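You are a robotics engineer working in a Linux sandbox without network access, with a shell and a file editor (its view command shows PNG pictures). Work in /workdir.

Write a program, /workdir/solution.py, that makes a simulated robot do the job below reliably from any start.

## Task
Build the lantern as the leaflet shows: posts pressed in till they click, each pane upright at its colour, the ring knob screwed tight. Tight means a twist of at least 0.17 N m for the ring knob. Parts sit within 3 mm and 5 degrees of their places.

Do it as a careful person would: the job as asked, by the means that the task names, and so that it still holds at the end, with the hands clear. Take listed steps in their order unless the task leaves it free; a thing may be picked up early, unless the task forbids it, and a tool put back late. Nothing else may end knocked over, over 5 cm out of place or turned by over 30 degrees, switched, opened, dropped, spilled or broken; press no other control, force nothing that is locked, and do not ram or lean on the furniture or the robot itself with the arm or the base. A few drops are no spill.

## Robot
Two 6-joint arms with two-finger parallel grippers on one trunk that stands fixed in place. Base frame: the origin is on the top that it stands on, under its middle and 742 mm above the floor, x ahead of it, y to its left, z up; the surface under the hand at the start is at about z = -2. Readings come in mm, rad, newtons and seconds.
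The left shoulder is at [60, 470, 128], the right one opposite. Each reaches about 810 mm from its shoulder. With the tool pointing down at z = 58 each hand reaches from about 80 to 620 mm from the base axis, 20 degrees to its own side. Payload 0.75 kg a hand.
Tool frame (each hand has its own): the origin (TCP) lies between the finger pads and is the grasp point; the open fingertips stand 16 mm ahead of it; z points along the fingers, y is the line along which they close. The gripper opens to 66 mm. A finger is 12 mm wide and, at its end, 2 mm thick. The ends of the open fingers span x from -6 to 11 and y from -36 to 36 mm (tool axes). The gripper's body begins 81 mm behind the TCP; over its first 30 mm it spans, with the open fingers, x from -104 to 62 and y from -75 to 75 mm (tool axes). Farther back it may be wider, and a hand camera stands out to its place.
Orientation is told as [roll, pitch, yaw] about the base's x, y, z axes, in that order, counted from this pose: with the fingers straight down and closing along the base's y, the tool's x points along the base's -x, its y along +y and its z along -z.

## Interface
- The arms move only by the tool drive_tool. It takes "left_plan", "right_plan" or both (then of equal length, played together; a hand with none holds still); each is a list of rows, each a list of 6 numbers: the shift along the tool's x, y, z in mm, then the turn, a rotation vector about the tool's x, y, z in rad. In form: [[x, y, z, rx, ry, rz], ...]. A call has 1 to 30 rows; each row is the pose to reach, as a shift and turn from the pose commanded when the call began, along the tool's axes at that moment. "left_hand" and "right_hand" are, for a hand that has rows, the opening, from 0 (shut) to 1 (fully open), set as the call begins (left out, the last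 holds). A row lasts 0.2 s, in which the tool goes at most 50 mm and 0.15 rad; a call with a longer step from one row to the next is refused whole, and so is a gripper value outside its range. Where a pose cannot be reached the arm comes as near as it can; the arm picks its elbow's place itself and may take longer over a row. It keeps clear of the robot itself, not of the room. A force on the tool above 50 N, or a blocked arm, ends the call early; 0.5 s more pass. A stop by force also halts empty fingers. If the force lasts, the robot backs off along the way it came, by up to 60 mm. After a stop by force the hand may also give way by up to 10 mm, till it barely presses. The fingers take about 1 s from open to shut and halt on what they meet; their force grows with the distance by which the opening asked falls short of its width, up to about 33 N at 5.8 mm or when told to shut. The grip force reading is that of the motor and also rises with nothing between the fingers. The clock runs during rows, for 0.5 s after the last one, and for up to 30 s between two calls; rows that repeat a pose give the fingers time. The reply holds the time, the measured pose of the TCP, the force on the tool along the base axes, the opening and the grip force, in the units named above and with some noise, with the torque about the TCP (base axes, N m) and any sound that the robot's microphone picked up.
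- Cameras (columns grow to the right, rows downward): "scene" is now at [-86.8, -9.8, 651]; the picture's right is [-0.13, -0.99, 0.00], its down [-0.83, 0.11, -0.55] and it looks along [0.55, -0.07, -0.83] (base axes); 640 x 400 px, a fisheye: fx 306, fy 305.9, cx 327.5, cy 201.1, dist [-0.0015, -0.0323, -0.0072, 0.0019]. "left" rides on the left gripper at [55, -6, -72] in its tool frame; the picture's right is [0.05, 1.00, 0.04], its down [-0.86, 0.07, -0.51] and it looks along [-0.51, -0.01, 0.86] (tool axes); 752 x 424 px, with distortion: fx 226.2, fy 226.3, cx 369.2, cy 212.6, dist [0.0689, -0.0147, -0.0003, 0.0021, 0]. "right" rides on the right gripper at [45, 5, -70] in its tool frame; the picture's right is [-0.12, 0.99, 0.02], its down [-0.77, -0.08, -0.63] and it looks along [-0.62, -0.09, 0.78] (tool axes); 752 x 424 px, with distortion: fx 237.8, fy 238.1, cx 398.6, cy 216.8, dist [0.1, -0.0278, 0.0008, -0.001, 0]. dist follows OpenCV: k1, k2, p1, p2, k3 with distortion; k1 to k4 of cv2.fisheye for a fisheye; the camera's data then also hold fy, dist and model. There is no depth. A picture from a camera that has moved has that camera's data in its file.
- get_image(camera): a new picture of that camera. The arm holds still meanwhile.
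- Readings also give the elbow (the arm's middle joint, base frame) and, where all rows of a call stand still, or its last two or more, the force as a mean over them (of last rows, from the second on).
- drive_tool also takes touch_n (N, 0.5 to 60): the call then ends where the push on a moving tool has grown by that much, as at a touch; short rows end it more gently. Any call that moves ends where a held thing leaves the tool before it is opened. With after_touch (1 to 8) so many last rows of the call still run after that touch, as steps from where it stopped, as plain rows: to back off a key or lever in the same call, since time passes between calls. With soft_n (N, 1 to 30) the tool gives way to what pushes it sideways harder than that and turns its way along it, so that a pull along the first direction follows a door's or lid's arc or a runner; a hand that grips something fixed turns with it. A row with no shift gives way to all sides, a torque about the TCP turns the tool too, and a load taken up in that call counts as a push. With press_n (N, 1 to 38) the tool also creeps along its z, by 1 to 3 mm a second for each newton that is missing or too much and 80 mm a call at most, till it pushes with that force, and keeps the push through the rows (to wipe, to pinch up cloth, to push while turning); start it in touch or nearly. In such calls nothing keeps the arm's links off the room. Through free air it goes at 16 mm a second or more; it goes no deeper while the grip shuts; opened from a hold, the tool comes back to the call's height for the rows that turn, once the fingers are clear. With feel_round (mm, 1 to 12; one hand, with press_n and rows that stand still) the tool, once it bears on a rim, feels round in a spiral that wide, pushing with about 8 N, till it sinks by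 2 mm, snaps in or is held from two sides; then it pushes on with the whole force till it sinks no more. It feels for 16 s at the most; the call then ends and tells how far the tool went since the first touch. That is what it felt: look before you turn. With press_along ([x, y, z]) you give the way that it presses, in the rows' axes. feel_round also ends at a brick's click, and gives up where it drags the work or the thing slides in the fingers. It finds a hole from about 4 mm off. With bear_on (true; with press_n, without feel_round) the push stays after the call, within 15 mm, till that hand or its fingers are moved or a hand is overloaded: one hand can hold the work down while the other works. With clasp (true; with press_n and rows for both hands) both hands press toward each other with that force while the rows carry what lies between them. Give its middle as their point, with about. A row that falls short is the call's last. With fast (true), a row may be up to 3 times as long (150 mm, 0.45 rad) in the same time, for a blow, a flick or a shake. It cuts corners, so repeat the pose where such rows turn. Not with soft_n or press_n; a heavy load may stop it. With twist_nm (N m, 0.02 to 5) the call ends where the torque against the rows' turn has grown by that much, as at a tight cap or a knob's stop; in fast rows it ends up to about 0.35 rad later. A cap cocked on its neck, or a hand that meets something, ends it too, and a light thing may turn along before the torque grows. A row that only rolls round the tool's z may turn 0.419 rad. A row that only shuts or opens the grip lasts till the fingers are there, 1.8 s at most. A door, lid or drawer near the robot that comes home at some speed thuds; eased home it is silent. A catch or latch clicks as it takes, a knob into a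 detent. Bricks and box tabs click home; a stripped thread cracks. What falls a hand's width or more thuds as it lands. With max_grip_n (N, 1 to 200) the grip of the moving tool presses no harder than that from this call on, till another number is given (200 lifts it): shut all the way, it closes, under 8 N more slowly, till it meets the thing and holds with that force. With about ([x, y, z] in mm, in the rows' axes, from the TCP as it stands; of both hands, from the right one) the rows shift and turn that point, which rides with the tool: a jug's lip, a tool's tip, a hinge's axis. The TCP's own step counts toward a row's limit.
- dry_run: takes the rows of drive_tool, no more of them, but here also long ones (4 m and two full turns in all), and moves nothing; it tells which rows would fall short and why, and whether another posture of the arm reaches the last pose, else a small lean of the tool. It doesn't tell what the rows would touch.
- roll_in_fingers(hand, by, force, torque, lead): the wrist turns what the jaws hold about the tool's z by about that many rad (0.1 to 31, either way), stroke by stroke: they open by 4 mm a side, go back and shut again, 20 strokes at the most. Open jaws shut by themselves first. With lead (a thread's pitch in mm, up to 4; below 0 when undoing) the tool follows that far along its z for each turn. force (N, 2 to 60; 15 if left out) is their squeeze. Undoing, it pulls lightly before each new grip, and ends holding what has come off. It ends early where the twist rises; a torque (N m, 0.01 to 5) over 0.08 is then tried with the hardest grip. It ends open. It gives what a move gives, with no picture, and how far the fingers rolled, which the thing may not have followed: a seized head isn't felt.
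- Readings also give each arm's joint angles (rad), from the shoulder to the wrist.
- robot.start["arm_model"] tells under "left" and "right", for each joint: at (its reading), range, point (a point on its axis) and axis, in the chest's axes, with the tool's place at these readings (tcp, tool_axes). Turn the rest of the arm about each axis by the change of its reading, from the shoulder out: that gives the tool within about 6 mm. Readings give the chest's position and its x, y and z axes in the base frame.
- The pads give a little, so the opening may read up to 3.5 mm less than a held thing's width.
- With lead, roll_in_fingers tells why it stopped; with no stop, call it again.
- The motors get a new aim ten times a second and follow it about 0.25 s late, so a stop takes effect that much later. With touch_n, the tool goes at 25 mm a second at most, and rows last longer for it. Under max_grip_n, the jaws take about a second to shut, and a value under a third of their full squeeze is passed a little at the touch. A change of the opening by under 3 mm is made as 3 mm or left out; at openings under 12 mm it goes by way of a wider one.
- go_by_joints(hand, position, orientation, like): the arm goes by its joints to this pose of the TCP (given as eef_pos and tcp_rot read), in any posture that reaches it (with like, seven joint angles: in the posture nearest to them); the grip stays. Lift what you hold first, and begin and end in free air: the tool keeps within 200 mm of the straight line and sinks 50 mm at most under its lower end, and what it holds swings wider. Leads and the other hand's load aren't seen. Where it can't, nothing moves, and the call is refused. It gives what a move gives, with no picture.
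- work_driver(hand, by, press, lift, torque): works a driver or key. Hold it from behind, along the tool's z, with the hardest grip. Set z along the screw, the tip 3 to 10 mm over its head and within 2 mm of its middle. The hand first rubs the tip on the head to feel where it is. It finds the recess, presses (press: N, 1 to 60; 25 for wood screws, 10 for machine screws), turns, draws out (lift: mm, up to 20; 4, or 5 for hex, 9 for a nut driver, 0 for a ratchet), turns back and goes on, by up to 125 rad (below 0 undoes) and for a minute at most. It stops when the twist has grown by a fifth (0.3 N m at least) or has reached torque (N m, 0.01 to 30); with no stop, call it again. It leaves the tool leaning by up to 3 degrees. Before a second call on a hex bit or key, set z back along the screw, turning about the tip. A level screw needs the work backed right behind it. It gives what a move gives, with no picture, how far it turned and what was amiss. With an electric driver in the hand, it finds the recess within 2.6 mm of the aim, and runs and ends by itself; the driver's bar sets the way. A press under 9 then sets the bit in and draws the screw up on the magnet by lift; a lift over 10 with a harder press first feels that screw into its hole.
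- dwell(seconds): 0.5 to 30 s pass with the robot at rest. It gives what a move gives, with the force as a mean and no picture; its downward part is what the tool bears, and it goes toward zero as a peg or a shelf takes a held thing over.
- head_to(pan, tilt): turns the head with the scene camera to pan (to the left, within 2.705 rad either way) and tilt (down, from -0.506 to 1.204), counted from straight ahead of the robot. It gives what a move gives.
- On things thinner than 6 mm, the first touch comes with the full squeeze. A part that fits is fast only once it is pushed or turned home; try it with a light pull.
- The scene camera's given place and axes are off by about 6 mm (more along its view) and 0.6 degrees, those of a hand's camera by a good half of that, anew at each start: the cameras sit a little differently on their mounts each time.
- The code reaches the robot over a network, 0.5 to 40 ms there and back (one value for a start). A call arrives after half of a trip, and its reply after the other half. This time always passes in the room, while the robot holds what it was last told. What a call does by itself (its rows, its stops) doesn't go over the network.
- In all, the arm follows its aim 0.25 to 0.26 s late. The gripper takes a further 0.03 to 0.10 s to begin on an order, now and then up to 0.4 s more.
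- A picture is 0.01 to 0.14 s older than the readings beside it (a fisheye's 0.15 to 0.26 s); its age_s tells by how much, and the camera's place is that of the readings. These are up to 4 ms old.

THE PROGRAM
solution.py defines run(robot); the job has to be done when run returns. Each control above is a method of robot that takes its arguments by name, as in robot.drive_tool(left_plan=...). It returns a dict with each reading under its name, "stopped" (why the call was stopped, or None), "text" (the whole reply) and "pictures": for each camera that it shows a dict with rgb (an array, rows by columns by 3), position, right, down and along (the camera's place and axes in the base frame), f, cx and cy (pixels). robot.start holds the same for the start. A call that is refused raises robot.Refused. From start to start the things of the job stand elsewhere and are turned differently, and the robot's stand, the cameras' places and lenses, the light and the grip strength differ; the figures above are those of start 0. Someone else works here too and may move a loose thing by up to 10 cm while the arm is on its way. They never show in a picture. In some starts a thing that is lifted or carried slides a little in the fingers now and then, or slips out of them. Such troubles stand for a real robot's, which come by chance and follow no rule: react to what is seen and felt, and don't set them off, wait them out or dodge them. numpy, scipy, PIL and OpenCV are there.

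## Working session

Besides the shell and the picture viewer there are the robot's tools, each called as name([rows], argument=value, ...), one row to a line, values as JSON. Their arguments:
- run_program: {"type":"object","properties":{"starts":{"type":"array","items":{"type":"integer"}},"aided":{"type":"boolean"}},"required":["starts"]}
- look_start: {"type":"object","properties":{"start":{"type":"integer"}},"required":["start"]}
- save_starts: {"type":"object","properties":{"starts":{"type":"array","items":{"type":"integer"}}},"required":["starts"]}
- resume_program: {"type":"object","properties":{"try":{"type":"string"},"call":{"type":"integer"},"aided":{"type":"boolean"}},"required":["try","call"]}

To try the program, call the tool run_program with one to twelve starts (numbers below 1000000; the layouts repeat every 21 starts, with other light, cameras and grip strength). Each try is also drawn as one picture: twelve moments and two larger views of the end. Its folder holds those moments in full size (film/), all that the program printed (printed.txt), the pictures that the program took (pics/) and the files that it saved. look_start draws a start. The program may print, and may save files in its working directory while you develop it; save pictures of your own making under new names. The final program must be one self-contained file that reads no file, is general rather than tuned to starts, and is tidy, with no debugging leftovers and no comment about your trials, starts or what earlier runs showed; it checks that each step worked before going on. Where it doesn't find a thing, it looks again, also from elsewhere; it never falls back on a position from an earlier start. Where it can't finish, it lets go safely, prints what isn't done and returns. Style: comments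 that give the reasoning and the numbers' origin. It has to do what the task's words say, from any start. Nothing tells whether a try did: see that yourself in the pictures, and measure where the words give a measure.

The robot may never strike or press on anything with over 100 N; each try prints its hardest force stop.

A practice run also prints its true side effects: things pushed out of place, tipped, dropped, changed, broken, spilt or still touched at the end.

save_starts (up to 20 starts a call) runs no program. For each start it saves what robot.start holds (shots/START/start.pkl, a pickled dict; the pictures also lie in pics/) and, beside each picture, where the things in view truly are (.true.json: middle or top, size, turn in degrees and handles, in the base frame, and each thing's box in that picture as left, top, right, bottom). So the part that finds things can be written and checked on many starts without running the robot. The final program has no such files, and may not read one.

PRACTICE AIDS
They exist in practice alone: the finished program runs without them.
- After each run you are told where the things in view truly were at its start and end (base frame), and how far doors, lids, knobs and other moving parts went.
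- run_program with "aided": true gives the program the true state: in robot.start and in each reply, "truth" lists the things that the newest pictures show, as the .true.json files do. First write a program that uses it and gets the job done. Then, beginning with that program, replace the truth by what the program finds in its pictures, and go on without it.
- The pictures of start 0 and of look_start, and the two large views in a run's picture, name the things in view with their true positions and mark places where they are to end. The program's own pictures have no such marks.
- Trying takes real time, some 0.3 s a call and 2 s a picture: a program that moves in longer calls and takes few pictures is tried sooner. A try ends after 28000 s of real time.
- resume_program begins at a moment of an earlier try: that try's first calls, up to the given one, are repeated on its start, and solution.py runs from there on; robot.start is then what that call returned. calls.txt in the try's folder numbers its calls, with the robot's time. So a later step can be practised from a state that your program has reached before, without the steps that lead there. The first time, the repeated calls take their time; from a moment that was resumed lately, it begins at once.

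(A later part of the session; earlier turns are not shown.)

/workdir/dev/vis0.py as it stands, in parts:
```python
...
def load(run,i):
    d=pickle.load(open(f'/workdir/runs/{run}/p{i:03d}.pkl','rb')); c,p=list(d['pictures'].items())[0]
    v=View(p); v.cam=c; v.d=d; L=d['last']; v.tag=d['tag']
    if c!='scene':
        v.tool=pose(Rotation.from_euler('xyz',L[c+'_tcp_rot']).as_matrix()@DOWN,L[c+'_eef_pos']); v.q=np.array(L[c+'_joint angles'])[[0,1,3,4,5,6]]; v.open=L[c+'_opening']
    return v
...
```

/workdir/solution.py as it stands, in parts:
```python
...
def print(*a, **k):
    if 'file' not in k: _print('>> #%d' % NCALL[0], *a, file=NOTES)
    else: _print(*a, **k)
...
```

```bash
cd /workdir && cat src/f_find.py src/g_plan.py src/h_motion.py
```

```text
# ----------------------------------------------------------------------------
# Finding a thing anywhere on the table, by its colours and then its edges
# ----------------------------------------------------------------------------

# Each material's redness, yellowness and brightness as logarithms of ratios, less the table's.
# Taken against the table they hardly change with the light or the camera.
TINTS = {"table": (0, 0, 0), "slate": (0.15, -0.09, -0.08), "wood": (0.44, 0.32, 0.03),
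         "shaded wood": (0.46, 0.44, -0.6), "pine": (0.34, 0.3, 0.22), "copper": (0.51, 0.4, 0.1),
         "brass": (0.31, 0.58, 0.12), "wax": (0.22, 0.22, 0.68), "paper": (0.2, -0.01, 0.5),
         "red": (0.92, 0.5, 0.13), "green": (-0.12, 0.21, 0.32), "blue": (-0.14, -0.42, 0.45),
         "yellow": (0.34, 0.79, 0.42)}
TABLE_AREA = (-260, 660), (-760, 600)  # all that the arms can reach


def log_colours(rgb):
    red, green, blue = np.moveaxis(np.log(rgb + 12), -1, 0)
    return vector(red - green, (red + green) / 2 - blue, (red + green + blue) / 3)


def hue_votes(rgb):
    """How many of the pixels have the hue of each of the four colours; the base's slate is grey."""
    chroma = log_colours(rgb)[:, :2]
    hues = unit([np.subtract(TINTS[colour], TINTS["slate"])[:2] for colour in COLOURS])
    return np.sum((unit(chroma) @ hues.T > np.cos(20 * DEG)) & (norm(chroma) > 0.2)[:, None], axis=0)


def tints(world, picture):
    """The picture's colours in the terms of TINTS."""
    image = log_colours(cv2.GaussianBlur(picture.rgb, (0, 0), 0.7))
    ground = vector(*combinations(np.arange(-50, 500, 15), np.arange(-500, 500, 15)), world.table)
    in_camera = apply(inv(world.camera(picture)), ground)
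    seen = picture.shows(in_camera) & ~world.hidden(picture, ground)
    values = sample(image, picture.project(in_camera[seen])[None])[0] if seen.any() else image.reshape(-1, 3)
    return image - np.median(values[values[:, 0] <= np.percentile(values[:, 0], 75)], axis=0)


def likeness(values, material):
    """From 0 to 1, how like the material the colours are. Strong colours vary more than pale ones."""
    tint = np.array(TINTS[material])
    width = np.array([0.07, 0.09, 0.4]) + np.array([0.09, 0.12, 0]) * norm(tint[:2])
    return np.exp(-0.5 * np.sum(((values - tint) / width) ** 2, axis=-1)).astype(np.float32)


def merged(parts):
    """One shape to search for, out of (shape, pose) pairs."""
    whole = Shape()
    for shape, T in parts:
        sharp = shape.radii == 0
        whole.edge(apply(T, shape.points[sharp]), shape.ways[sharp] @ T[:3, :3].T)
        for radius in set(shape.radii[shape.radii > 0]):
            whole.edge(apply(T, shape.points[shape.radii == radius]), shape.ways[shape.radii == radius] @ T[:3, :3].T, radius)
        for material, points in shape.spots.items():
            whole.spot(material, apply(T, points))
    return whole


def unexplained(world, picture):
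    """A mask that is zero where known things show."""
    mask = np.ones(picture.rgb.shape[:2], np.float32)
    for thing in world.known():
        corners = apply(inv(world.camera(picture)) @ world.pose(thing), thing.shape.corners * world.scale)
        if thing.scaled and np.all(corners[:, 2] > 10):
            cv2.fillConvexPoly(mask, cv2.convexHull(picture.project(corners).round().astype(np.int32)), 0)
    return mask


def likely_seats(world, picture, shape, scale, period, area=TABLE_AREA):
    """Where on the table the shape may stand: (colour score, edge score, pose), the likeliest first.

    It looks the same after a turn by the period. With no period, its y axis points away from the robot.
    """
    image, mask = tints(world, picture), unexplained(world, picture)
    maps = {material: likeness(image, material) * mask for material in shape.spots}
    to_camera = inv(world.camera(picture)) @ shift(z=world.table)
    chosen = RANDOM.permutation(len(shape.points))[:200]

    def colour_score(seats, blur):
        T = to_camera @ standing(seats[:, 0], seats[:, 1], 0, seats[:, 2])
        means = [sample(cv2.GaussianBlur(maps[material], (0, 0), blur), picture.project(apply(T, points * scale))).mean(axis=1)
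                 for material, points in shape.spots.items()]
        return np.exp(np.mean(np.log(np.array(means) + 0.01), axis=0))  # all its colours have to be there

    def edge_score(seats, blur):
        T = to_camera @ standing(seats[:, 0], seats[:, 1], 0, seats[:, 2])
        points = shape.outline(place_of(inv(T[0])) / scale)[chosen] * scale
        pixels = picture.project(apply(T, points))
        along = unit(picture.project(apply(T, points + shape.ways[chosen])) - pixels)
        return -np.mean(np.sum(sample(picture.grain(blur), pixels) * doubled(along), axis=2), axis=1)

    extent = norm(shape.points[:, :2]).max()
    step = 12 if extent > 60 else 7
    ground = vector(*combinations(np.arange(*area[0], step), np.arange(*area[1], step)), 0)
    ground = ground[picture.shows(apply(to_camera, ground))]
    if not len(ground):
        return []
    blur = float(np.clip(0.3 * step * picture.focal[0] / np.median(norm(apply(to_camera, ground))), 1, 6))
    if period is None:
        period, ground[:, 2] = 1.6, np.arctan2(-ground[:, 0], ground[:, 1]) - 0.8
    layers = [ground + [0, 0, yaw] for yaw in np.arange(0, period, 2 * step / extent)]
    seats, scores = np.vstack(layers), np.concatenate([colour_score(layer, blur) for layer in layers])
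    seats, scores = seats[np.argsort(-scores)[:8000]], np.sort(scores)[::-1][:8000]
    scores *= np.concatenate([edge_score(seats[i:i + 1000], 3) for i in range(0, len(seats), 1000)])
    found = []
    for _ in range(16):
        seat = seats[np.argmax(scores)]
        near = (norm(seats[:, :2] - seat[:2]) < 1.8 * step) & (abs(wrap(seats[:, 2] - seat[2], period)) < 3 * step / extent)
        scores[near] = -1
        for share, blur in ((1, 2.5), (0.7, 2), (0.5, 1.5), (0.3, 1.5), (0.2, 1), (0.1, 1)):
            tries = np.vstack([seat, seat + RANDOM.normal(size=(60, 3)) * share * step * np.array([0.6, 0.6, 1 / extent])])
            colour, edge = colour_score(tries, 0.6 * blur), edge_score(tries, blur)
            best = np.argmax(colour * edge)
            seat = tries[best]
        found.append((colour[best], edge[best], standing(seat[0], seat[1], 0, seat[2])))
    return sorted(found, key=lambda entry: -entry[0] * entry[1])


# ----------------------------------------------------------------------------
# Free space, ways through it, and places to look from
# ----------------------------------------------------------------------------


class Trouble(Exception):
    """A step cannot go on as planned."""


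STAND_SHAPE = stand_shape()


def shape_balls(shape, scale):
    """A thing in the hand collides as its edges do."""
    return np.vstack([np.c_[shape.points, abs(shape.radii)][::3], np.pad(shape.corners[::2], ((0, 0), (0, 1)))]) * scale


def ball_gap(balls, others):
    """The least gap between two sets of balls, for each of a stack of the first."""
    a, b = balls[..., :3], others[..., :3]
    squares = np.sum(a * a, axis=-1)[..., None] + np.sum(b * b, axis=-1)[..., None, :] - 2 * a @ np.swapaxes(b, -1, -2)
    return (np.sqrt(abs(squares)) - balls[..., 3:] - others[..., None, :, 3]).min(axis=(-1, -2))


def shape_gap(balls, shape, T, scale):
    """The least gap between a shape at T and each of a stack of sets of balls."""
    points, radii = apply(inv(T), balls[..., :3]) / scale, balls[..., 3]
    gaps = np.maximum(shape.corners.min(axis=0) - points, points - shape.corners.max(axis=0)).max(axis=-1)
    near = gaps < radii + 40
    gaps[near] = shape.distance(points[near])
    return (gaps * scale - radii).min(axis=-1)


class Space:
    """The room that one arm has, as things and the other arm stand now."""

    def __init__(self, world, hand, opening=None, ignore=(), loaded=True, alone=False, extra=()):
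        self.world, self.hand = world, hand
        self.opening = world.openings[hand] if opening is None else opening
        things = [t for t in world.known() if t not in ignore and t.parent not in ((hand, OTHER[hand]) if alone else (hand,))]
        self.solids = [(t.shape, world.pose(t), world.size(t)) for t in things] + [(STAND_SHAPE, np.eye(4), 1.0), *extra]
        self.balls = POLE_BALLS
        if not alone:
            self.balls = np.vstack([POLE_BALLS, world.standing_arm(OTHER[hand], None, world.openings[OTHER[hand]])])
        self.load, held = np.zeros((0, 4)), world.held(hand)
        if held and loaded:
            self.load = carried(inv(world.tool(hand)) @ world.pose(held), shape_balls(held.shape, world.scale))

    def clearance(self, q):
        """For rows of joint angles, the gap to the nearest obstacle; -99 where they are out of range."""
        result = np.full(len(q), -99.0)
        usable = np.flatnonzero(in_range(q) & in_range(q - self.world.state[ARM[self.hand]][ZERO]))
        for start in range(0, len(usable), 300):
            rows = usable[start:start + 300]
            frames = links(self.hand, q[rows])
            balls = np.concatenate([self.world.arm_balls(self.hand, frames, self.opening),
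                                    carried(frames[-1], self.load)], axis=1)
            # The robot refuses to come close to itself, so its own parts count as larger.
            gaps = [(balls[..., 2] - balls[..., 3]).min(axis=1) - self.world.table, ball_gap(balls, self.balls) - 12,
                    ball_gap(balls[:, 16:], balls[:, :11])]
            result[rows] = np.min(gaps + [shape_gap(balls, *solid) for solid in self.solids], axis=0)
        return result

    def room(self, poses):
        """The clearance for any stack of tool poses."""
        return self.clearance(inverse(self.hand, poses).reshape(-1, 6)).reshape(poses.shape[:-2])

    def between(self, a, b, step):
        """Joint angles from a to b, so close that the tool goes at most a step (and 0.13 rad) from one to the next."""
        tools = forward(self.hand, np.linspace(a, b, 9))
        distances, angles = gap(tools[:-1], tools[1:])
        return np.linspace(a, b, 2 + int(8 * max(distances.max() / step, angles.max() / min(step / 150, 0.13))))

    def route(self, goal):
        """Corner points of a free way to the goal: the shortest path through random postures.

        Legs are checked only once they are on that path. The way keeps as wide a margin as can
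        be had, except near its ends.
        """
        start = np.clip(self.world.posture(self.hand), LOWEST + 0.001, HIGHEST - 0.001)
        ends = np.array([start, goal])
        tools, room = forward(self.hand, ends), self.clearance(ends)
        lifted = inverse(self.hand, shift(z=np.array([[40], [90], [150], [220]])) @ tools).reshape(-1, 6)
        drawn_in = inverse(self.hand, tools @ shift(z=np.array([[-50], [-120]]))).reshape(-1, 6)
        mixed = start + RANDOM.uniform(-0.2, 1.2, (500, 1)).clip(0, 1) * (goal - start)
        mixed += RANDOM.normal((0, -0.3, 0, 0, 0, 0), (0.25, 0.3, 0.4, 0.3, 0.35, 0.4), (500, 6)) * RANDOM.uniform(0.2, 1.5, (500, 1))
        nodes = np.vstack([lifted, drawn_in, mixed])
        spare = self.clearance(nodes)

        def free(a, b, margin):
            q = self.between(a, b, 12)
            distances, angles = gap(tools[:, None], forward(self.hand, q))
            needed = np.minimum(margin, (room[:, None] - 1.5 + 0.15 * (distances + 60 * angles)).min(axis=0))
            return np.all(self.clearance(q) >= needed)

        for margin in (35, 18, 8):
            points = np.vstack([ends, nodes[spare > margin][:120]])
            cost = norm((points[:, None] - points) * [450, 450, 350, 150, 200, 100]) + 30
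            passed = set()
            for _ in range(150):
                before = dijkstra(cost, indices=0, return_predecessors=True)[1]
                if before[1] < 0:
                    break
                path = [1]
                while path[0]:
                    path.insert(0, before[path[0]])
                for leg in set(zip(path, path[1:])) - passed:
                    if not free(points[leg[0]], points[leg[1]], margin):
                        cost[leg] = cost[leg[::-1]] = np.inf
                        cost[[node for node in leg if node > 1]] += 25  # its other legs are likely blocked too
                        break
                    passed.add(leg)
                else:
                    return points[path]
        raise Trouble(f"no free way for the {self.hand} arm")


def sharpness(world, things, focus, radius, hand, picture, tools):
    """For each tool pose and each thing, how well the hand's camera would fix the thing's place near the focus.

    A visible edge tells the place across the plane through it and the eye, the better the nearer it is.
    """
    cameras = tools @ world.lens(hand)
    eyes, fingers = place_of(cameras)[:, None], fingers_shape(world.openings[hand])
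    other_arm = world.standing_arm(OTHER[hand], None, world.openings[OTHER[hand]])
    poses = {thing: world.pose(thing) for thing in world.known()}
    result = []
    for thing in things:
        points = apply(poses[thing], thing.shape.points * world.scale)
        weights = np.exp(-0.5 * (norm(points - focus) / radius) ** 2) + 1e-9
        chosen = np.searchsorted(np.cumsum(weights), np.linspace(0.01, 0.99, 40) * weights.sum())
        points, ways = points[chosen], thing.shape.ways[chosen] @ poses[thing][:3, :3].T
        seen = picture.shows(apply(inv(cameras), points), 15) & ~behind_balls(points, eyes, other_arm, 3)
        seen &= ~fingers.hides(apply(inv(tools), points), place_of(world.lens(hand)), 2)
        for other, T in poses.items():
            size = world.size(other)
            hidden = other.shape.hides(apply(inv(T), points) / size, apply(inv(T), eyes) / size, -0.2 if other is thing else 1)
            seen &= ~hidden | (other is thing) & (thing.shape.radii[chosen] != 0)
        across = np.cross(ways, unit(points - eyes)) * (seen * 150 / np.maximum(norm(points - eyes), 100))[..., None]
        result.append(np.swapaxes(across, 1, 2) @ across / 40)
    return np.array(result)


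def viewpoints(space, things, focus, radius, picture, already=0.0):
    """Joint angles from which to look at the things round the focus, best first, each with its sharpness."""
    world, hand, count = space.world, space.hand, 6000
    sight = aimed(RANDOM.uniform(-np.pi, np.pi, count), RANDOM.uniform(0, 95 * DEG, count), RANDOM.normal(0, 0.8, count))
    # The focus is to show beyond the fingertips or between them.
    tools = sight @ turn(x=RANDOM.normal(0, 0.2, count)) @ turn(y=RANDOM.uniform(8 * DEG, 45 * DEG, count))
    distance = RANDOM.uniform(90, 190 + radius, (count, 1))
    tools[:, :3, 3] = focus - distance * sight[:, :3, 2] - apply(tools, place_of(world.lens(hand)))
    tools = tools[leeway(inverse(hand, tools)) > 0.05][:900]
    tools = tools[space.room(tools) > 22][:200]
    if not len(tools):
        raise Trouble(f"the {hand} camera has nowhere to look from")
    q, gained = inverse(hand, tools), sharpness(world, things, focus, radius, hand, picture, tools)
    blur = np.sqrt(np.trace(np.linalg.inv(gained + already + 0.01 * np.eye(3)), axis1=-1, axis2=-2)).mean(axis=0)
    order = np.argsort(blur * (1 + 0.02 * norm(q - world.joints[hand])))
    return [(q[i], gained[:, i:i + 1]) for i in order[:4]]


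# ----------------------------------------------------------------------------
# Moving the soft arms
# ----------------------------------------------------------------------------

# A joint trails its aim by its friction's worth (rad), and gives to the arm's weight (rad per N m).
PLAY = np.array([0.003, 0.012, 0.009, 0.0055, 0.0055, 0.0055])
GIVE = np.array([0, 0.0026, 0.0022, 0.015, 0.01, 0])


def read_pose(reading, hand):
    return pose(Rotation.from_euler("xyz", reading[hand + "_tcp_rot"]).as_matrix(), reading[hand + "_eef_pos"]) @ FINGERS_DOWN


class Body:
    """The robot's controls in terms of true poses, with the joints' friction made up for."""

    def __init__(self, robot):
        self.robot, start = robot, robot.start
        self.world = World({hand: inv(read_pose(start, hand)) @ given_pose(start["pictures"][hand]) for hand in SIDE})
        self.take_in(start)
        self.pictures = {camera: Picture(camera, data, self.world.joints, self.world.openings)
                         for camera, data in start["pictures"].items()}
        self.aim = {hand: read_pose(start, hand) for hand in SIDE}  # the commanded pose, from which rows count
        self.aim_known = dict.fromkeys(SIDE, False)
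        self.lead = {hand: np.array([-PLAY, PLAY]) for hand in SIDE}  # what it takes to move each joint down and up
        self.heard = ""

    def take_in(self, reply):
        self.reading = reply
        for hand in SIDE:
            self.world.moved(hand, inverse(hand, read_pose(reply, hand)), reply[hand + "_opening"])

    def call(self, control, **arguments):
        try:
            reply = getattr(self.robot, control)(**arguments)
        except self.robot.Refused as refusal:
            raise Trouble(f"{control} was refused: {refusal}") from None
        if "left_eef_pos" in reply:
            self.take_in(reply)
        self.heard += " ".join(line for line in reply["text"].splitlines() if "sound" in line or "heard" in line)
        return reply

    def snap(self, camera):
        data, world = self.call("get_image", camera=camera)["pictures"][camera], self.world
        if camera in SIDE:
            world.moved(camera, inverse(camera, given_pose(data) @ inv(world.mounts[camera])), world.openings[camera])
        self.pictures[camera] = Picture(camera, data, world.joints, world.openings)
        return self.pictures[camera]

    def force(self, hand):
        return np.array(self.reading.get(hand + "_mean force", self.reading[hand + "_contact_force"]), float)

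    def send(self, hand, aims, **options):
        """Plays commanded poses as rows. Returns whether they all ran."""
        for first in range(0, len(aims), 30):
            rows = aims[first:first + 30]
            reply = self.call("drive_tool", **{hand + "_plan": to_six(inv(self.aim[hand]) @ rows).round(6).tolist()}, **options)
            self.aim[hand] = rows[-1]
            if reply["stopped"] or "measured one" in reply["text"] or gap(rows[-1], read_pose(reply, hand))[0] > 40:
                self.lose_aim(hand)
                return False
        return True

    def lose_aim(self, hand):
        self.aim[hand], self.aim_known[hand] = read_pose(self.reading, hand), False

    def regain_aim(self, hand):
        """Commands, in free air, the pose that the arm has anyway, so that rows count from a known pose."""
        q = self.world.joints[hand]
        T = forward(hand, q - GIVE * weight_torques(hand, q))
        angles = Rotation.from_matrix((T @ FINGERS_DOWN)[:3, :3]).as_euler("xyz")
        self.call("go_by_joints", hand=hand, position=place_of(T).tolist(), orientation=angles.tolist(),
                  like=np.insert(q, 2, 0).tolist())
        self.aim[hand], self.aim_known[hand], self.lead[hand] = T, True, np.array([-PLAY, PLAY])

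    def follow(self, hand, tools, touching=False, **options):
        """Takes the tool through true poses, a row each.

        Each joint is aimed ahead by what it takes to move it that way, and one that is to stay is
        aimed at the middle of its play. In free air, what is left over at the end corrects that lead.
        """
        world, lead = self.world, self.lead[hand]
        wanted = np.vstack([world.joints[hand], world.joints_for(hand, tools)])
        sense, last = np.zeros(wanted.shape), wanted[0]
        for i in range(1, len(wanted)):
            moves = abs(wanted[i] - last) > [0.0004, 0.0004, 0.0005, 0.001, 0.001, 0.002]
            sense[i], last = np.where(moves, np.sign(wanted[i] - last), sense[i - 1]), np.where(moves, wanted[i], last)
        sense[0] = 0.7 * sense[1]
        rests = [1, 1] if touching else [1, 1, 1, 0.3]
        wanted, sense = np.vstack([wanted] + [wanted[-1]] * len(rests)), np.vstack([sense, np.outer(rests, sense[-1])])
        aims = wanted - GIVE * weight_torques(hand, wanted) + lead.mean(axis=0) + sense * (lead[1] - lead[0]) / 2
        if not self.send(hand, forward(hand, aims), **options):
            return False
        if not touching:
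            lead += 0.6 * wrap(wanted[-1] - world.joints[hand]) * np.array([sense[-1] < 0, sense[-1] > 0])
            np.clip(lead, np.array([-PLAY, PLAY]) - 0.015, np.array([-PLAY, PLAY]) + 0.015, out=lead)
        return True

    def straight(self, hand, T, step=15.0, **options):
        start = self.world.tool(hand)
        way = to_six(inv(start) @ T)
        count = int(np.ceil(max(norm(way[:3]) / step, norm(way[3:]) / 0.1, 1)))
        return self.follow(hand, start @ from_six(np.outer(np.arange(1, count + 1) / count, way)), **options)

    def settle(self, hand, T, points=((0, 0, 0),), within=0.5, tries=6):
        """Nudges the tool to T till the points that it carries are within so much sideways. Returns how far they are."""
        for attempt in range(tries + 1):
            off = apply(self.world.tool(hand), points) - apply(T, points)
            miss = max(norm(off * [1, 1, 0.4]).max(), within * gap(self.world.tool(hand), T)[1] / DEG)
            if miss < within or attempt == tries:
                return miss
            if not self.straight(hand, T, 5.0):
                raise Trouble(f"the {hand} arm was stopped: {self.reading['stopped']}")

    def travel(self, hand, goal, opening=None):
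        """Goes to the joint angles by a free way, changing the opening as it sets off."""
        space = Space(self.world, hand, max(opening or 0, self.world.openings[hand]))
        corners = space.route(goal)
        rows = np.vstack([space.between(a, b, 30 if len(space.load) else 36)[1:] for a, b in zip(corners, corners[1:])])
        options = {} if opening is None else {hand + "_hand": opening / FULL_OPENING}
        if not self.follow(hand, forward(hand, rows), **options):
            raise Trouble(f"the {hand} arm was stopped on its way: {self.reading['stopped']}")
        if not self.aim_known[hand] and space.clearance(goal[None])[0] > 10:
            self.regain_aim(hand)

    def grip(self, hand, opening, **options):
        self.send(hand, np.array([self.aim[hand]] * 2), **{hand + "_hand": min(opening / FULL_OPENING, 1.0)}, **options)
```

```bash
cd /workdir && cat src/i_kit.py src/j_scout.py dev/z_debug.py dev/build.sh dev/fake.py dev/lib.py
```

```text
# ----------------------------------------------------------------------------
# The kit: how each part is held, how it can lie on the table and where it belongs
# ----------------------------------------------------------------------------

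ALL_ROUND = np.arange(24) * 15 * DEG
FRAME_LEVEL = BASE_TOP + POST_HEIGHT
ROOF_LEVEL = FRAME_LEVEL + FRAME_HEIGHT - ROOF_PLUG


def grips(points, yaws, pitches, backs=(0,)):
    """Tool poses on a part: at each point, heading and pitch (degrees), drawn back by each distance."""
    index, yaw, pitch, back = combinations(range(len(points)), yaws, pitches, backs)
    return pose(np.eye(3), np.array(points)[index]) @ aimed(yaw * DEG, pitch * DEG) @ shift(z=-back)


class Kind:
    """width: between the fingers; spare: how much wider they open to go round it; spins: the turns
    that leave it looking the same; lies: its resting poses on the table; engage: how far above
    its seat it first meets the lantern; rise: from how far above it goes straight down;
    keys: the points that have to be in line for it to go in."""

    def __init__(self, shape, width, spare, grips, spins, lies, engage=0.0, rise=25.0, keys=((0, 0, 0),)):
        self.shape, self.width, self.spare, self.grips, self.lies = shape, width, spare, grips, lies
        self.spins, self.engage, self.rise, self.keys = turn(z=spins), engage, rise, np.array(keys, float)


PITCHES = (0, 15, 30, 45, -15, -30, -45)
BASE = Kind(base_shape(), 2 * RING_RADIUS, 14, grips([(0, 0, BASE_TOP + 3)], ALL_ROUND / DEG, (0, 15, 30), [FINGERTIP]),
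            [0], [np.eye(4)])
POST = Kind(post_shape(), 20, 14, grips([(0, 0, POST_HEIGHT - 16)], [0], PITCHES + (60, -60)), QUARTERS,
            [shift(0, 75, 10) @ turn(x=np.pi / 2)], TENON, TENON + 20, [(0, 0, -TENON)])
CANDLE = Kind(candle_shape(), 2 * CANDLE_RADIUS, 16, grips([(0, 0, CANDLE_HEIGHT - 16)], [0], PITCHES), ALL_ROUND,
              [np.eye(4)], RING_HEIGHT, POST_HEIGHT + PIN - 25)
PANE = Kind(pane_shape(), 4, 16, grips([(x, 0, PANE_HEIGHT - 5) for x in (0, -18, 18)], [0], PITCHES), [0, np.pi],
            [shift(0, 74, 2) @ turn(x=np.pi / 2)], POST_HEIGHT, POST_HEIGHT + PIN + 12, [(PANE_HALF, 0, 0), (-PANE_HALF, 0, 0)])
FRAME = Kind(frame_shape(), 24.6, 18, grips([(0, 62.7, 3.5)], [0, 180], PITCHES, [FINGERTIP]), QUARTERS,
             [np.eye(4)], PIN, PIN + 18, oblong(POST_PITCH, POST_PITCH, 0))
ROOF = Kind(roof_shape(), 34, 18, grips([(0, 0, ROOF_TOP - 15)], np.arange(6) * 15, PITCHES, [11]), QUARTERS,
            [np.eye(4)], ROOF_PLUG, ROOF_PLUG + 18, oblong(50, 50, 0))
KNOB = Kind(knob_shape(), 2 * NUT_RADIUS, 18,
            np.vstack([grips([(0, 0, 7)], [0], [0], [11]), grips([(0, 0, 7)], [90], (54, 60, -54, -60, 80, -80, 106, -106), [8])]),
            [0, np.pi], [shift(0, 24, 17) @ turn(x=106 * DEG), np.eye(4)], STUD_TOP - ROOF_TOP, STUD_TOP - ROOF_TOP + 14)

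# In their holders posts stand 47 mm apart, and panes 45 mm apart and 8 mm above the table.
POST_SLOTS = shift(47 * (np.arange(4) - 1.5), 0, 24)
PANE_SLOTS = standing(45 * (np.arange(4) - 1.5), 0, 8, np.pi / 2)
POST_SEATS = turn(z=QUARTERS) @ shift(POST_PITCH, POST_PITCH, BASE_TOP)
PANE_SEATS = dict(zip(COLOURS, turn(z=QUARTERS) @ standing(POST_PITCH, 0, BASE_TOP, np.pi / 2)))


# ----------------------------------------------------------------------------
# Keeping track of the kit
# ----------------------------------------------------------------------------


class Scout(Body):
    def __init__(self, robot):
        super().__init__(robot)
        world = self.world
        self.base = self.part("base", BASE)
        self.posts = [self.part("post", POST) for _ in POST_SLOTS]
        self.panes = [self.part("pane", PANE) for _ in PANE_SLOTS]
        self.candle = self.part("candle", CANDLE, shift(z=BASE_TOP))
        self.frame = self.part("top frame", FRAME, shift(z=FRAME_LEVEL))
        self.roof = self.part("roof", ROOF, shift(z=ROOF_LEVEL))
        self.knob = self.part("ring knob", KNOB, shift(z=ROOF_LEVEL + ROOF_TOP))
        self.post_holder = world.add("post holder", holder_shape(100, 40, 24))
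        self.pane_holder = world.add("pane holder", holder_shape(88, 60, 30))
        self.leaflet = world.add("leaflet", leaflet_shape())
        self.leaflet.scaled = False
        for holder, parts, slots in ((self.post_holder, self.posts, POST_SLOTS), (self.pane_holder, self.panes, PANE_SLOTS)):
            for part, slot in zip(parts, slots):
                part.parent, part.seat = holder, slot
        self.pan = None

    def part(self, name, kind, home=None):
        thing = self.world.add(name, kind.shape)
        thing.kind, thing.home = kind, home
        return thing

    def family(self, thing):
        """The thing and what stands in it."""
        return [thing] + [other for other in self.world.things if other.parent is thing]

    def park(self, hand):
        """Takes the arm up and back, out of the other's way and of the head's view."""
        goal = inverse(hand, shift(290, SHOULDER[hand][1, 3], 340) @ aimed())
        if norm(goal - self.world.posture(hand)) > 0.2:
            self.travel(hand, goal)

    def wake(self):
        """Learns from the fingers how the cameras sit, then draws both arms in and up, before anything is known."""
        world = self.world
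        for hand in SIDE:
            self.see_fingers(self.pictures[hand])
        for hand in SIDE:
            start = world.posture(hand)
            lifted = inverse(hand, shift(z=40) @ world.tool(hand))
            drawn_in = np.r_[start[0], inverse(hand, shift(290, SHOULDER[hand][1, 3], 340) @ aimed())[1:]]
            space = Space(world, hand)
            self.follow(hand, forward(hand, np.vstack([space.between(start, lifted, 30), space.between(lifted, drawn_in, 30)])))
            self.regain_aim(hand)
        for hand in SIDE:
            self.park(hand)
            self.see_fingers(self.snap(hand))

    def see_fingers(self, picture):
        world = self.world
        world.fingers.shape = fingers_shape(world.openings[picture.camera])
        world.put(world.fingers, picture.camera, np.eye(4), np.zeros(6))
        world.see(picture, world.fingers, 0.7)

    def overview(self, pan):
        if pan != self.pan:
            self.call("head_to", pan=pan, tilt=1.15)
            self.call("dwell", seconds=0.6)  # the fisheye's pictures are a quarter of a second old
            self.world.loosen(SCENE, doubt(0.7, 0.7, 0.1, 0.1))
            self.pan = pan
        return self.snap("scene")

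    def spot(self, picture, thing, area=TABLE_AREA):
        """Searches a picture for a thing that stands or lies on the table. Returns whether it is there."""
        world, family = self.world, self.family(thing)
        before = thing.parent, thing.seat, thing.lie, world.state.copy(), world.spread.copy()
        for member in family:
            member.known = False
        guesses = []
        for lie in thing.kind.lies if thing.kind else [np.eye(4)]:
            spins = 1 if tilt_of(lie) > 0.1 else len(thing.kind.spins) if thing.kind else 2
            shape = merged([(thing.shape, lie)] + [(member.shape, member.seat) for member in family[1:]])
            guesses += [(colour * edge, colour, seat, lie) for colour, edge, seat
                        in likely_seats(world, picture, shape, world.scale, 2 * np.pi / spins, area)[:2]]
        for _, colour, seat, lie in sorted(guesses, key=lambda guess: -guess[0]):
            world.put(thing, None, seat, doubt(6, 0.15, 0.15, 5), lie)
            if colour > 0.2 and world.see(picture, thing, 0.5 if picture.fisheye else 0.6):
                for member in family[1:]:
                    world.put(member, thing, member.seat, doubt(1, 0.3, 1.2, 3))
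                return True
        thing.parent, thing.seat, thing.lie, world.state, world.spread = before
        thing.known = False
        return False

    def find(self, things):
        """Searches for things with the head, turned several ways, and then with the hands' cameras."""
        for hand in SIDE:
            self.park(hand)
        for pan in (0.0, -0.8, 0.8):
            picture = self.overview(pan)
            things = [thing for thing in things if not self.spot(picture, thing)]
            if not self.leaflet.known:
                self.spot_leaflet(picture)
            if not things:
                return
        for reach, heading, hand in itertools.product((240, 380), (0, 40, 80, 110), SIDE):
            waist = SHOULDER[hand] @ turn(z=SIDE[hand] * heading * DEG)
            goal = inverse(hand, waist @ shift(reach, 0, 210) @ aimed())
            if Space(self.world, hand).clearance(goal[None])[0] > 30:
                self.travel(hand, goal)
                picture = self.snap(hand)
                things = [thing for thing in things if not self.spot(picture, thing)]
                if not things:
                    return
        raise Trouble("cannot find the " + ", ".join(thing.name for thing in things))

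    def spot_leaflet(self, picture):
        """The leaflet only has to be kept clear of, so the search alone places it well enough."""
        guesses = [guess for size in (0.94, 0.98, 1.02, 1.06)
                   for guess in likely_seats(self.world, picture, self.leaflet.shape, size, None)]
        self.world.put(self.leaflet, None, max(guesses, key=lambda guess: guess[0] * guess[1])[2], np.zeros(6))

    def view(self, hand, things, focus, radius, already=0.0, extra=()):
        """Takes the hand's camera to a good view of the things round the focus. Returns that view's sharpness."""
        if self.world.openings[hand] < FULL_OPENING - 5 and not self.world.held(hand):
            if Space(self.world, hand, FULL_OPENING).room(self.world.tool(hand)) < 5:
                self.park(hand)
            self.grip(hand, FULL_OPENING)
        for goal, gained in viewpoints(Space(self.world, hand, extra=extra), things, focus, radius, self.pictures[hand], already):
            try:
                self.travel(hand, goal)
                return gained
            except Trouble as trouble:
                print("looking from elsewhere:", trouble)
        raise Trouble(f"the {hand} camera cannot get a view")

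    def measure(self, cameras, things):
        """Takes pictures and fits the things. For each thing: the list of its fits' outcomes."""
        outcomes = {thing: [] for thing in things}
        for camera in cameras:
            picture = self.snap(camera)
            for thing in things:
                outcomes[thing].append(self.world.see(picture, thing))
        return outcomes

    def survey(self):
        """Finds the kit, and learns each arm's errors by looking at the kit from several postures."""
        world = self.world
        self.wake()
        landmarks = [self.base, self.post_holder, self.roof, self.frame, self.pane_holder, self.candle]
        self.find(landmarks + [self.knob])
        for hand in SIDE:
            visited = [world.posture(hand)]
            for count in range(7):
                focus = place_of(world.pose(self.base))
                sight = aimed(RANDOM.uniform(-np.pi, np.pi, 600), RANDOM.uniform(0, 1, 600), RANDOM.uniform(-2, 2, 600))
                tools = pose(np.eye(3), focus) @ sight @ shift(z=-RANDOM.uniform(260, 380, 600)) @ turn(y=0.3) @ shift(-50, 0, 70)
                goals = inverse(hand, tools[Space(world, hand).room(tools) > 60])
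                fresh = norm(goals[:, None] - visited).min(axis=1)
                # Small steps at first, while the pictures' content can be foretold only roughly.
                visited.append(goals[np.argmin(abs(fresh - 0.4 * count - 0.4))])
                self.travel(hand, visited[-1])
                picture = self.snap(hand)
                for thing in landmarks:
                    if gap(world.camera(picture), world.pose(thing))[0] < 520:
                        world.see(picture, thing, 0.7)
            self.park(hand)

    def name_panes(self):
        """Tells the panes apart by the colour of their top edges, seen from close by."""
        world, votes, gained = self.world, np.zeros((4, 4)), 0.0
        focus = place_of(world.on(self.pane_holder, shift(z=PANE_HEIGHT)))
        hand = min(SIDE, key=lambda hand: norm(place_of(SHOULDER[hand]) - focus))
        for attempt in range(5):
            gained = gained + self.view(hand, self.panes, focus, 70, gained)
            for pane in self.panes:
                world.loosen(pane.states, doubt(0.7, 0.1, 1, 0.7))
            seen = self.measure([hand], self.family(self.pane_holder))
            picture = self.pictures[hand]
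            for i, pane in enumerate(self.panes):
                rim = apply(world.pose(pane), vector(np.linspace(-48, 48, 20), 0, PANE_HEIGHT) * world.scale)
                in_camera = apply(inv(world.camera(picture)), rim)
                shown = picture.shows(in_camera) & ~world.hidden(picture, rim, pane) & bool(seen[pane][0])
                votes[i] += hue_votes(sample(picture.rgb, picture.project(in_camera)[None])[0][shown])
            order = votes.argmax(axis=1)
            if attempt and len(set(order)) == 4 and np.all(votes.max(axis=1) > 0.6 * votes.sum(axis=1) + 3):
                for pane, colour in zip(self.panes, order):
                    pane.name, pane.home = COLOURS[colour] + " pane", PANE_SEATS[COLOURS[colour]]
                return
        raise Trouble("cannot tell the panes' colours")




# ---- DEBUG LAYER ----
import pickle, time, traceback, zlib, base64
np.set_printoptions(suppress=True, precision=2, linewidth=200)
LOG = dict(pics=[], fits=[], calls=[], marks=[])
NCALL = [0]
def note(*a): print('  #%d' % NCALL[0], *a, file=NOTES); NOTES.flush()
NOTES = open('notes.txt', 'w')
_print = print
def print(*a, **k):
    if 'file' not in k: _print('>> #%d' % NCALL[0], *a, file=NOTES)
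    else: _print(*a, **k)
def dump(w, full=False):
    ix = lambda p: w.things.index(p) if isinstance(p, Thing) else p
    return dict(state=w.state.copy(), spread=w.spread.copy() if full else w.spread.astype(np.float32), mounts=w.mounts, joints=dict(w.joints), openings=dict(w.openings),
                things=[dict(name=t.name, parent=ix(t.parent), seat=t.seat, lie=t.lie, known=t.known, home=t.home) for t in w.things])
_call, _snap, _see = Body.call, Body.snap, World.see
def call(self, control, **k):
    r = _call(self, control, **k); NCALL[0] += 1
    LOG['calls'].append((control, k, {a: b for a, b in r.items() if a != 'pictures'}))
    odd = [l for l in r['text'].splitlines() if not l.startswith(('left_', 'right_', 'time', 'chest', 'head', 'left joints', 'right joints', 'stops so far'))]
    if odd and control != 'get_image': note(control, ' / '.join(odd)[:400])
    return r
def snap(self, camera):
    p = _snap(self, camera); p.index = len(LOG['pics'])
    LOG['pics'].append(dict(call=NCALL[0], world=dump(self.world), pic={k: v for k, v in p.__dict__.items() if k not in ('rgb', 'vivid', 'grains')}, truth=LOG['calls'][-1][2].get('truth')))
    return p
def see(self, picture, thing, *a, **k):
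    r = _see(self, picture, thing, *a, **k)
    if r is not None: LOG['fits'].append((getattr(picture, 'index', -1), self.things.index(thing), r, thing.match, thing.count, thing.surprise, thing.fitted))
    if r is False: note('miss', thing.name, 'pic', getattr(picture, 'index', -1), picture.camera, 'm%.2f n%d s%.0f' % (thing.match, thing.count, thing.surprise))
    return r
Body.call, Body.snap, World.see = call, snap, see
def mark(job, name):
    extra = {k: v for k, v in job.__dict__.items() if k in ('aim', 'aim_known', 'lead', 'pan', 'done')}
    LOG['marks'].append(pickle.dumps(dict(name=name, call=NCALL[0], world=dump(job.world, True), extra=extra))); note('MARK', name, 't=%.0f cpu=%.0f' % (job.reading['time'], time.process_time()))
def restore(w, d):
    w.state, w.spread, w.mounts, w.joints, w.openings = d['state'].copy(), d['spread'].astype(float), d['mounts'], dict(d['joints']), dict(d['openings'])
    for t, e in zip(w.things, d['things']):
        t.__dict__.update(e)
        if isinstance(t.parent, int): t.parent = w.things[t.parent]
def resumed(robot, blob):
    m = pickle.loads(zlib.decompress(base64.b64decode(blob)))
    class R:
        start = dict(robot.dwell(seconds=0.5))
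        def __getattr__(s, k): return getattr(robot, k)
    R.start['pictures'] = {c: robot.get_image(camera=c)['pictures'][c] for c in ('left', 'right')}
    job = Job(R()); restore(job.world, m['world']); job.__dict__.update(m['extra']); job.take_in(R.start); NCALL[0] = m['call'] + 3
    return job
def run(robot):
    try: trial(robot)
    except Exception: note(traceback.format_exc()); _print(traceback.format_exc()[-300:])
    finally: pickle.dump(LOG, open('log.pkl', 'wb')); NOTES.close()
#!/bin/bash
# build.sh [trial.py]  -> solution.py
cd /workdir; cat src/[a-z]_*.py > solution.py
if [ -n "$1" ]; then cat dev/z_debug.py "$@" >> solution.py; else sed -i '/^ *note(/d; /^ *mark(/d; /# DEV$/d' solution.py; fi
python -m py_compile solution.py && wc -l solution.py
# a kinematic stand-in for the robot, to catch plain bugs: pictures are stale, fits are assumed right
from lib import *
import lib
class Fake:
    class Refused(Exception): pass
    def __init__(s,n):
        s.start=pickle.load(open(f'/workdir/shots/{n}/start.pkl','rb'));s.T={h:rd(s.start,h) for h in SIDE};s.o={h:66. for h in SIDE};s.n=0;s.rows=0;s.width=lambda h:0
    def rep(s):
        s.n+=1;r={k:v for k,v in s.start.items() if k!='pictures'};r['text']=''
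        for h in SIDE: r[h+'_eef_pos']=place_of(s.T[h]);r[h+'_tcp_rot']=Rotation.from_matrix((s.T[h]@FINGERS_DOWN)[:3,:3]).as_euler('xyz');r[h+'_opening']=s.o[h]
        return r
    def drive_tool(s,**k):
        for h in SIDE:
            if h+'_plan' in k:
                P=from_six(np.vstack([np.zeros(6),k[h+'_plan']]));d,a=gap(P[:-1],P[1:]);s.rows+=len(d)
                assert d.max()<50 and a.max()<.15 and len(d)<=30,(d.max(),a.max())
                s.T[h]=s.T[h]@P[-1]
                if h+'_hand' in k: s.o[h]=max(66*k[h+'_hand'],s.width(h))
        return s.rep()
    def go_by_joints(s,hand,position,orientation,like): s.T[hand]=pose(Rotation.from_euler('xyz',orientation).as_matrix(),position)@FINGERS_DOWN;return s.rep()
    def __getattr__(s,k): return lambda **a:s.rep()
    def get_image(s,camera):
        s.n+=1;d=dict(s.start['pictures'][camera])
        if camera in SIDE: T=s.T[camera]@inv(rd(s.start,camera))@given_pose(d);d.update(position=T[:3,3],right=T[:3,0],down=T[:3,1],along=T[:3,2])
        return dict(text='',pictures={camera:d})
import sys,glob,pickle,json,time,os
os.environ['OMP_NUM_THREADS']='1';os.environ['OPENBLAS_NUM_THREADS']='1'
for f in sorted(glob.glob('/workdir/src/[a-y]_*.py')): exec(compile(open(f).read(),f,'exec'))
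np.set_printoptions(suppress=True,precision=2,linewidth=200)
cv2.setNumThreads(1)
def rd(o,h): return pose(Rotation.from_euler('xyz',o[h+'_tcp_rot']).as_matrix(),o[h+'_eef_pos'])@FINGERS_DOWN
def oldrun(run):
    D=[pickle.load(open(f,'rb')) for f in sorted(glob.glob(f'/workdir/runs/{run}/p???.pkl'))]
    mounts={};truth={}
    for h in SIDE:
        M=[inv(rd(d['last'],h))@given_pose(d['pictures'][h]) for d in D if h in d['pictures']]
        mounts[h]=M[0]@from_six(np.median(to_six(inv(M[0])@np.array(M)),0)) if M else shift(50,0,-70)
    P=[]
    for d in D:
        c,p=list(d['pictures'].items())[0];J={h:inverse(h,rd(d['last'],h)) for h in SIDE}
        if c in SIDE: J[c]=inverse(c,given_pose(p)@inv(mounts[c]))
        P.append(Picture(c,p,J,{h:d['last'][h+'_opening'] for h in SIDE}));P[-1].truth=d.get('truth',[])
    return P,mounts
def shot(n):
    d=pickle.load(open(f'/workdir/shots/{n}/start.pkl','rb'));J={h:inverse(h,rd(d,h)) for h in SIDE}
    P={c:Picture(c,p,J,{h:66. for h in SIDE}) for c,p in d['pictures'].items()};tr=[]
    for c in P:
        for t in json.load(open(f'/workdir/shots/{n}/pics/000_{c}.true.json'))['things']:
            if not any(t['name']==u['name'] and t.get('centre')==u.get('centre') for u in tr): tr.append(t)
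    return P,{h:inv(rd(d,h))@P[h].given for h in SIDE},tr
def crop(pic,uv,size=(500,380),pad=10,cols=None,gamma=.7,text='',r=1.):
    lo,hi=uv.min(0)-pad,uv.max(0)+pad; c=(lo+hi)/2; k=min(np.array(size)/(hi-lo))*(1 if pic.camera=='scene' else -1)
    A=np.array([[k,0,size[0]/2-k*c[0]],[0,k,size[1]/2-k*c[1]]]); im=cv2.warpAffine((255*(pic.rgb[...,::-1]/255)**gamma).astype(np.uint8),A,size,flags=cv2.INTER_CUBIC)
    for i,p in enumerate(uv): cv2.circle(im,tuple(np.round((A[:,:2]@p+A[:,2])*16).astype(int)),int(16*r),(255,0,255) if cols is None else cols[i],-1,cv2.LINE_AA,4)
    cv2.putText(im,text,(4,14),0,.45,(0,255,255),1)
    return im
def overlay(w,pic,th,T=None,**k):
    T,s=T or w.relation(pic,th,w.state)[:2];P,n=w.visible_edges(pic,th,T,s)
    if len(P)<2: P=th.shape.points
    return crop(pic,pic.project(apply(T,P*s)),**k)
def grid(ims,cols=3,name='a'):
    ims=list(ims)
    while len(ims)%cols: ims.append(ims[0]*0)
    cv2.imwrite(f'/workdir/v/{name}.png',np.vstack([np.hstack(ims[r:r+cols]) for r in range(0,len(ims),cols)]))
def from_truth(w,tr,dv=doubt(.7,.3,.3,.7)):
    s=[t for t in tr if t['name']=='lantern base'][0]['size'][0]/156;out=[]
    for t in tr:
        n=t['name'];lie=np.eye(4);d=dv
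        if n=='lantern base': f=base_shape;a=()
        elif n=='lantern candle': f=candle_shape;a=()
        elif n.endswith(' pane'): f=pane_shape;a=();lie=shift(z=8);d=doubt(1.5,.5,1.5,1)
        elif n=='top frame': f=frame_shape;a=()
        elif n=='copper roof': f=roof_shape;a=()
        elif n=='corner post': f=post_shape;a=();lie=shift(z=24)
        elif n=='ring knob': f=knob_shape;a=();lie=shift(z=17.3)@shift(y=24)@turn(x=106*DEG);d=doubt(3,1,2,3)
        elif n=='post holder': f=holder_shape;a=(100,40,24)
        elif n=='pane holder': f=holder_shape;a=(88,60,30)
        else: continue
        th=w.add(n,f(*a));th.make=(f,a);w.put(th,None,standing(*t['centre'][:2],0,t['yaw']*DEG),d,lie);out.append(th)
    w.state[SCALE]=s;w.spread[0,0]=.003**2;w.state[TABLE]=[t for t in tr if t['name']=='lantern base'][0]['foot_top_z'][0];w.spread[1,1]=.3
    return out
```

View /workdir/start0/pics/000_scene.png

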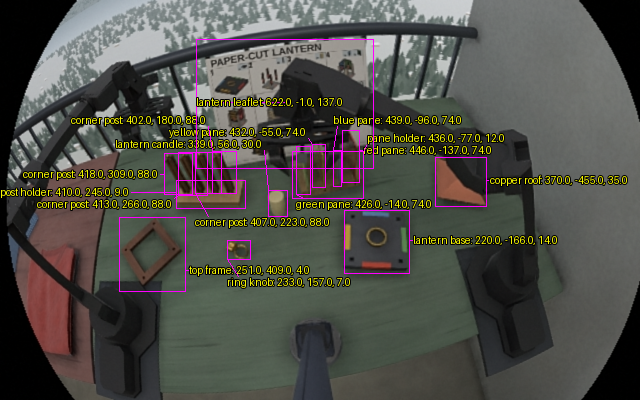

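```bash
cd /workdir && ls runs runs/010_* | head -60; tail -30 solution.py; cat > dev/t20.py <<'E'
from lib import *
for r in sorted(glob.glob('/workdir/runs/010_*')):
    L=pickle.load(open(r+'/log.pkl','rb'))
    print(r,len(L['calls']))
c=L['calls'][-1];print(c[0],c[2]['text']);print(list(c[2]))
E
cd dev && python t20.py
```

```text
runs:
003_start13
004_start0
005_start0
005_start1
005_start12
005_start23
005_start3
005_start5
006_start0
006_start5
007_start5
008_start5
009_start5
010_start0
010_start15
010_start20

runs/010_start0:
calls.txt
film
film.png
log.pkl
notes.txt
pics
printed.txt
solution.py

runs/010_start15:
calls.txt
film
film.png
log.pkl
notes.txt
pics
printed.txt
solution.py

runs/010_start20:
calls.txt
film
film.png
log.pkl
notes.txt
pics
printed.txt
solution.py
    for t, e in zip(w.things, d['things']):
        t.__dict__.update(e)
        if isinstance(t.parent, int): t.parent = w.things[t.parent]
def resumed(robot, blob):
    m = pickle.loads(zlib.decompress(base64.b64decode(blob)))
    class R:
        start = dict(robot.dwell(seconds=0.5))
        def __getattr__(s, k): return getattr(robot, k)
    R.start['pictures'] = {c: robot.get_image(camera=c)['pictures'][c] for c in ('left', 'right')}
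    job = Job(R()); restore(job.world, m['world']); job.__dict__.update(m['extra']); job.take_in(R.start); NCALL[0] = m['call'] + 3
    return job
def run(robot):
    try: trial(robot)
    except Exception: note(traceback.format_exc()); _print(traceback.format_exc()[-300:])
    finally: pickle.dump(LOG, open('log.pkl', 'wb')); NOTES.close()
def trial(robot):
    j=Scout(robot); j.survey(); j.name_panes(); mark(j,'surveyed'); w=j.world
    note(w.scale*156,w.table)
    for t in w.known(): note(t.name,place_of(w.pose(t)),yaw_of(w.pose(t))/DEG)
    for h in SIDE: j.park(h)
    for h in SIDE:
        T=shift(230,-SIDE[h]*130,290)@aimed(SIDE[h]*1.,.4); j.travel(h,inverse(h,T))
        for k in range(4):
            U=T@from_six(RANDOM.normal(size=6)*doubt(3,3,1,1)); o=[]
            for i in range(5): j.straight(h,U,5); o.append(j.settle(h,U,[(0,0,0),(50,0,140)],.5,0))
            note('settle',np.array(o))
        note(j.lead[h].ravel()*1e3)
        for tgt in [shift(0,0,200)@aimed(SIDE[h]*1.5,.5), w.tool(OTHER[h])@shift(z=20)]:
            tgt=pose(T[:3,:3],place_of(tgt)); v=to_six(inv(j.aim[h])@tgt); r=robot.dry_run(**{h+'_plan':np.outer(np.arange(1,31)/30,v).tolist()}); NCALL[0]+=1
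            note(r['text'][:700],[k for k in r if k!='text'][:6],Space(w,h).room(j.aim[h]@from_six(np.outer(np.arange(1,31)/30,v))).round())
/workdir/runs/010_start0 94
/workdir/runs/010_start15 100
/workdir/runs/010_start20 93
drive_tool time: 211.0
left_eef_pos: [232.8, 119.2, 288.4]
left_tcp_rot: [0.093, -0.4, -1.103]
left_contact_force: [0.5, -0.6, -0.7]
left_wrist_torque: [-0.14, 0.0, -0.03]
left_opening: 66.0
left_grip_force: 0.0
left_joint angles: [1.175, -0.14, 0.0, 1.583, -0.124, 1.309, 0.098]
left_elbow: [67.1, 454.1, 433.0]
right_eef_pos: [232.3, -132.8, 289.7]
right_tcp_rot: [0.045, -0.4, 0.946]
right_contact_force: [0.4, 0.8, -0.8]
right_wrist_torque: [0.13, -0.1, 0.0]
right_opening: 66.0
right_grip_force: 0.0
right_joint angles: [1.108, -0.185, 0.0, 1.625, -0.017, 1.3, 0.152]
right_elbow: [60.9, -466.9, 434.0]
right joints allow a turn about the tool's z of: [2.793, -3.142]
chest position: [0.0, 0.1, 128.0]
chest axes: [[1.0, 0.0, 0.0], [0.0, 1.0, 0.0], [0.0, 0.0, 1.0]]
head pan, tilt: [-0.002, 1.148]
['stopped', 'text', 'time', 'left_eef_pos', 'left_tcp_rot', 'left_contact_force', 'left_wrist_torque', 'left_opening', 'left_grip_force', 'left_joint angles', 'left_elbow', 'right_eef_pos', 'right_tcp_rot', 'right_contact_force', 'right_wrist_torque', 'right_opening', 'right_grip_force', 'right_joint angles', 'right_elbow', "right joints allow a turn about the tool's z of", 'chest position', 'chest axes', 'head pan, tilt']
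```

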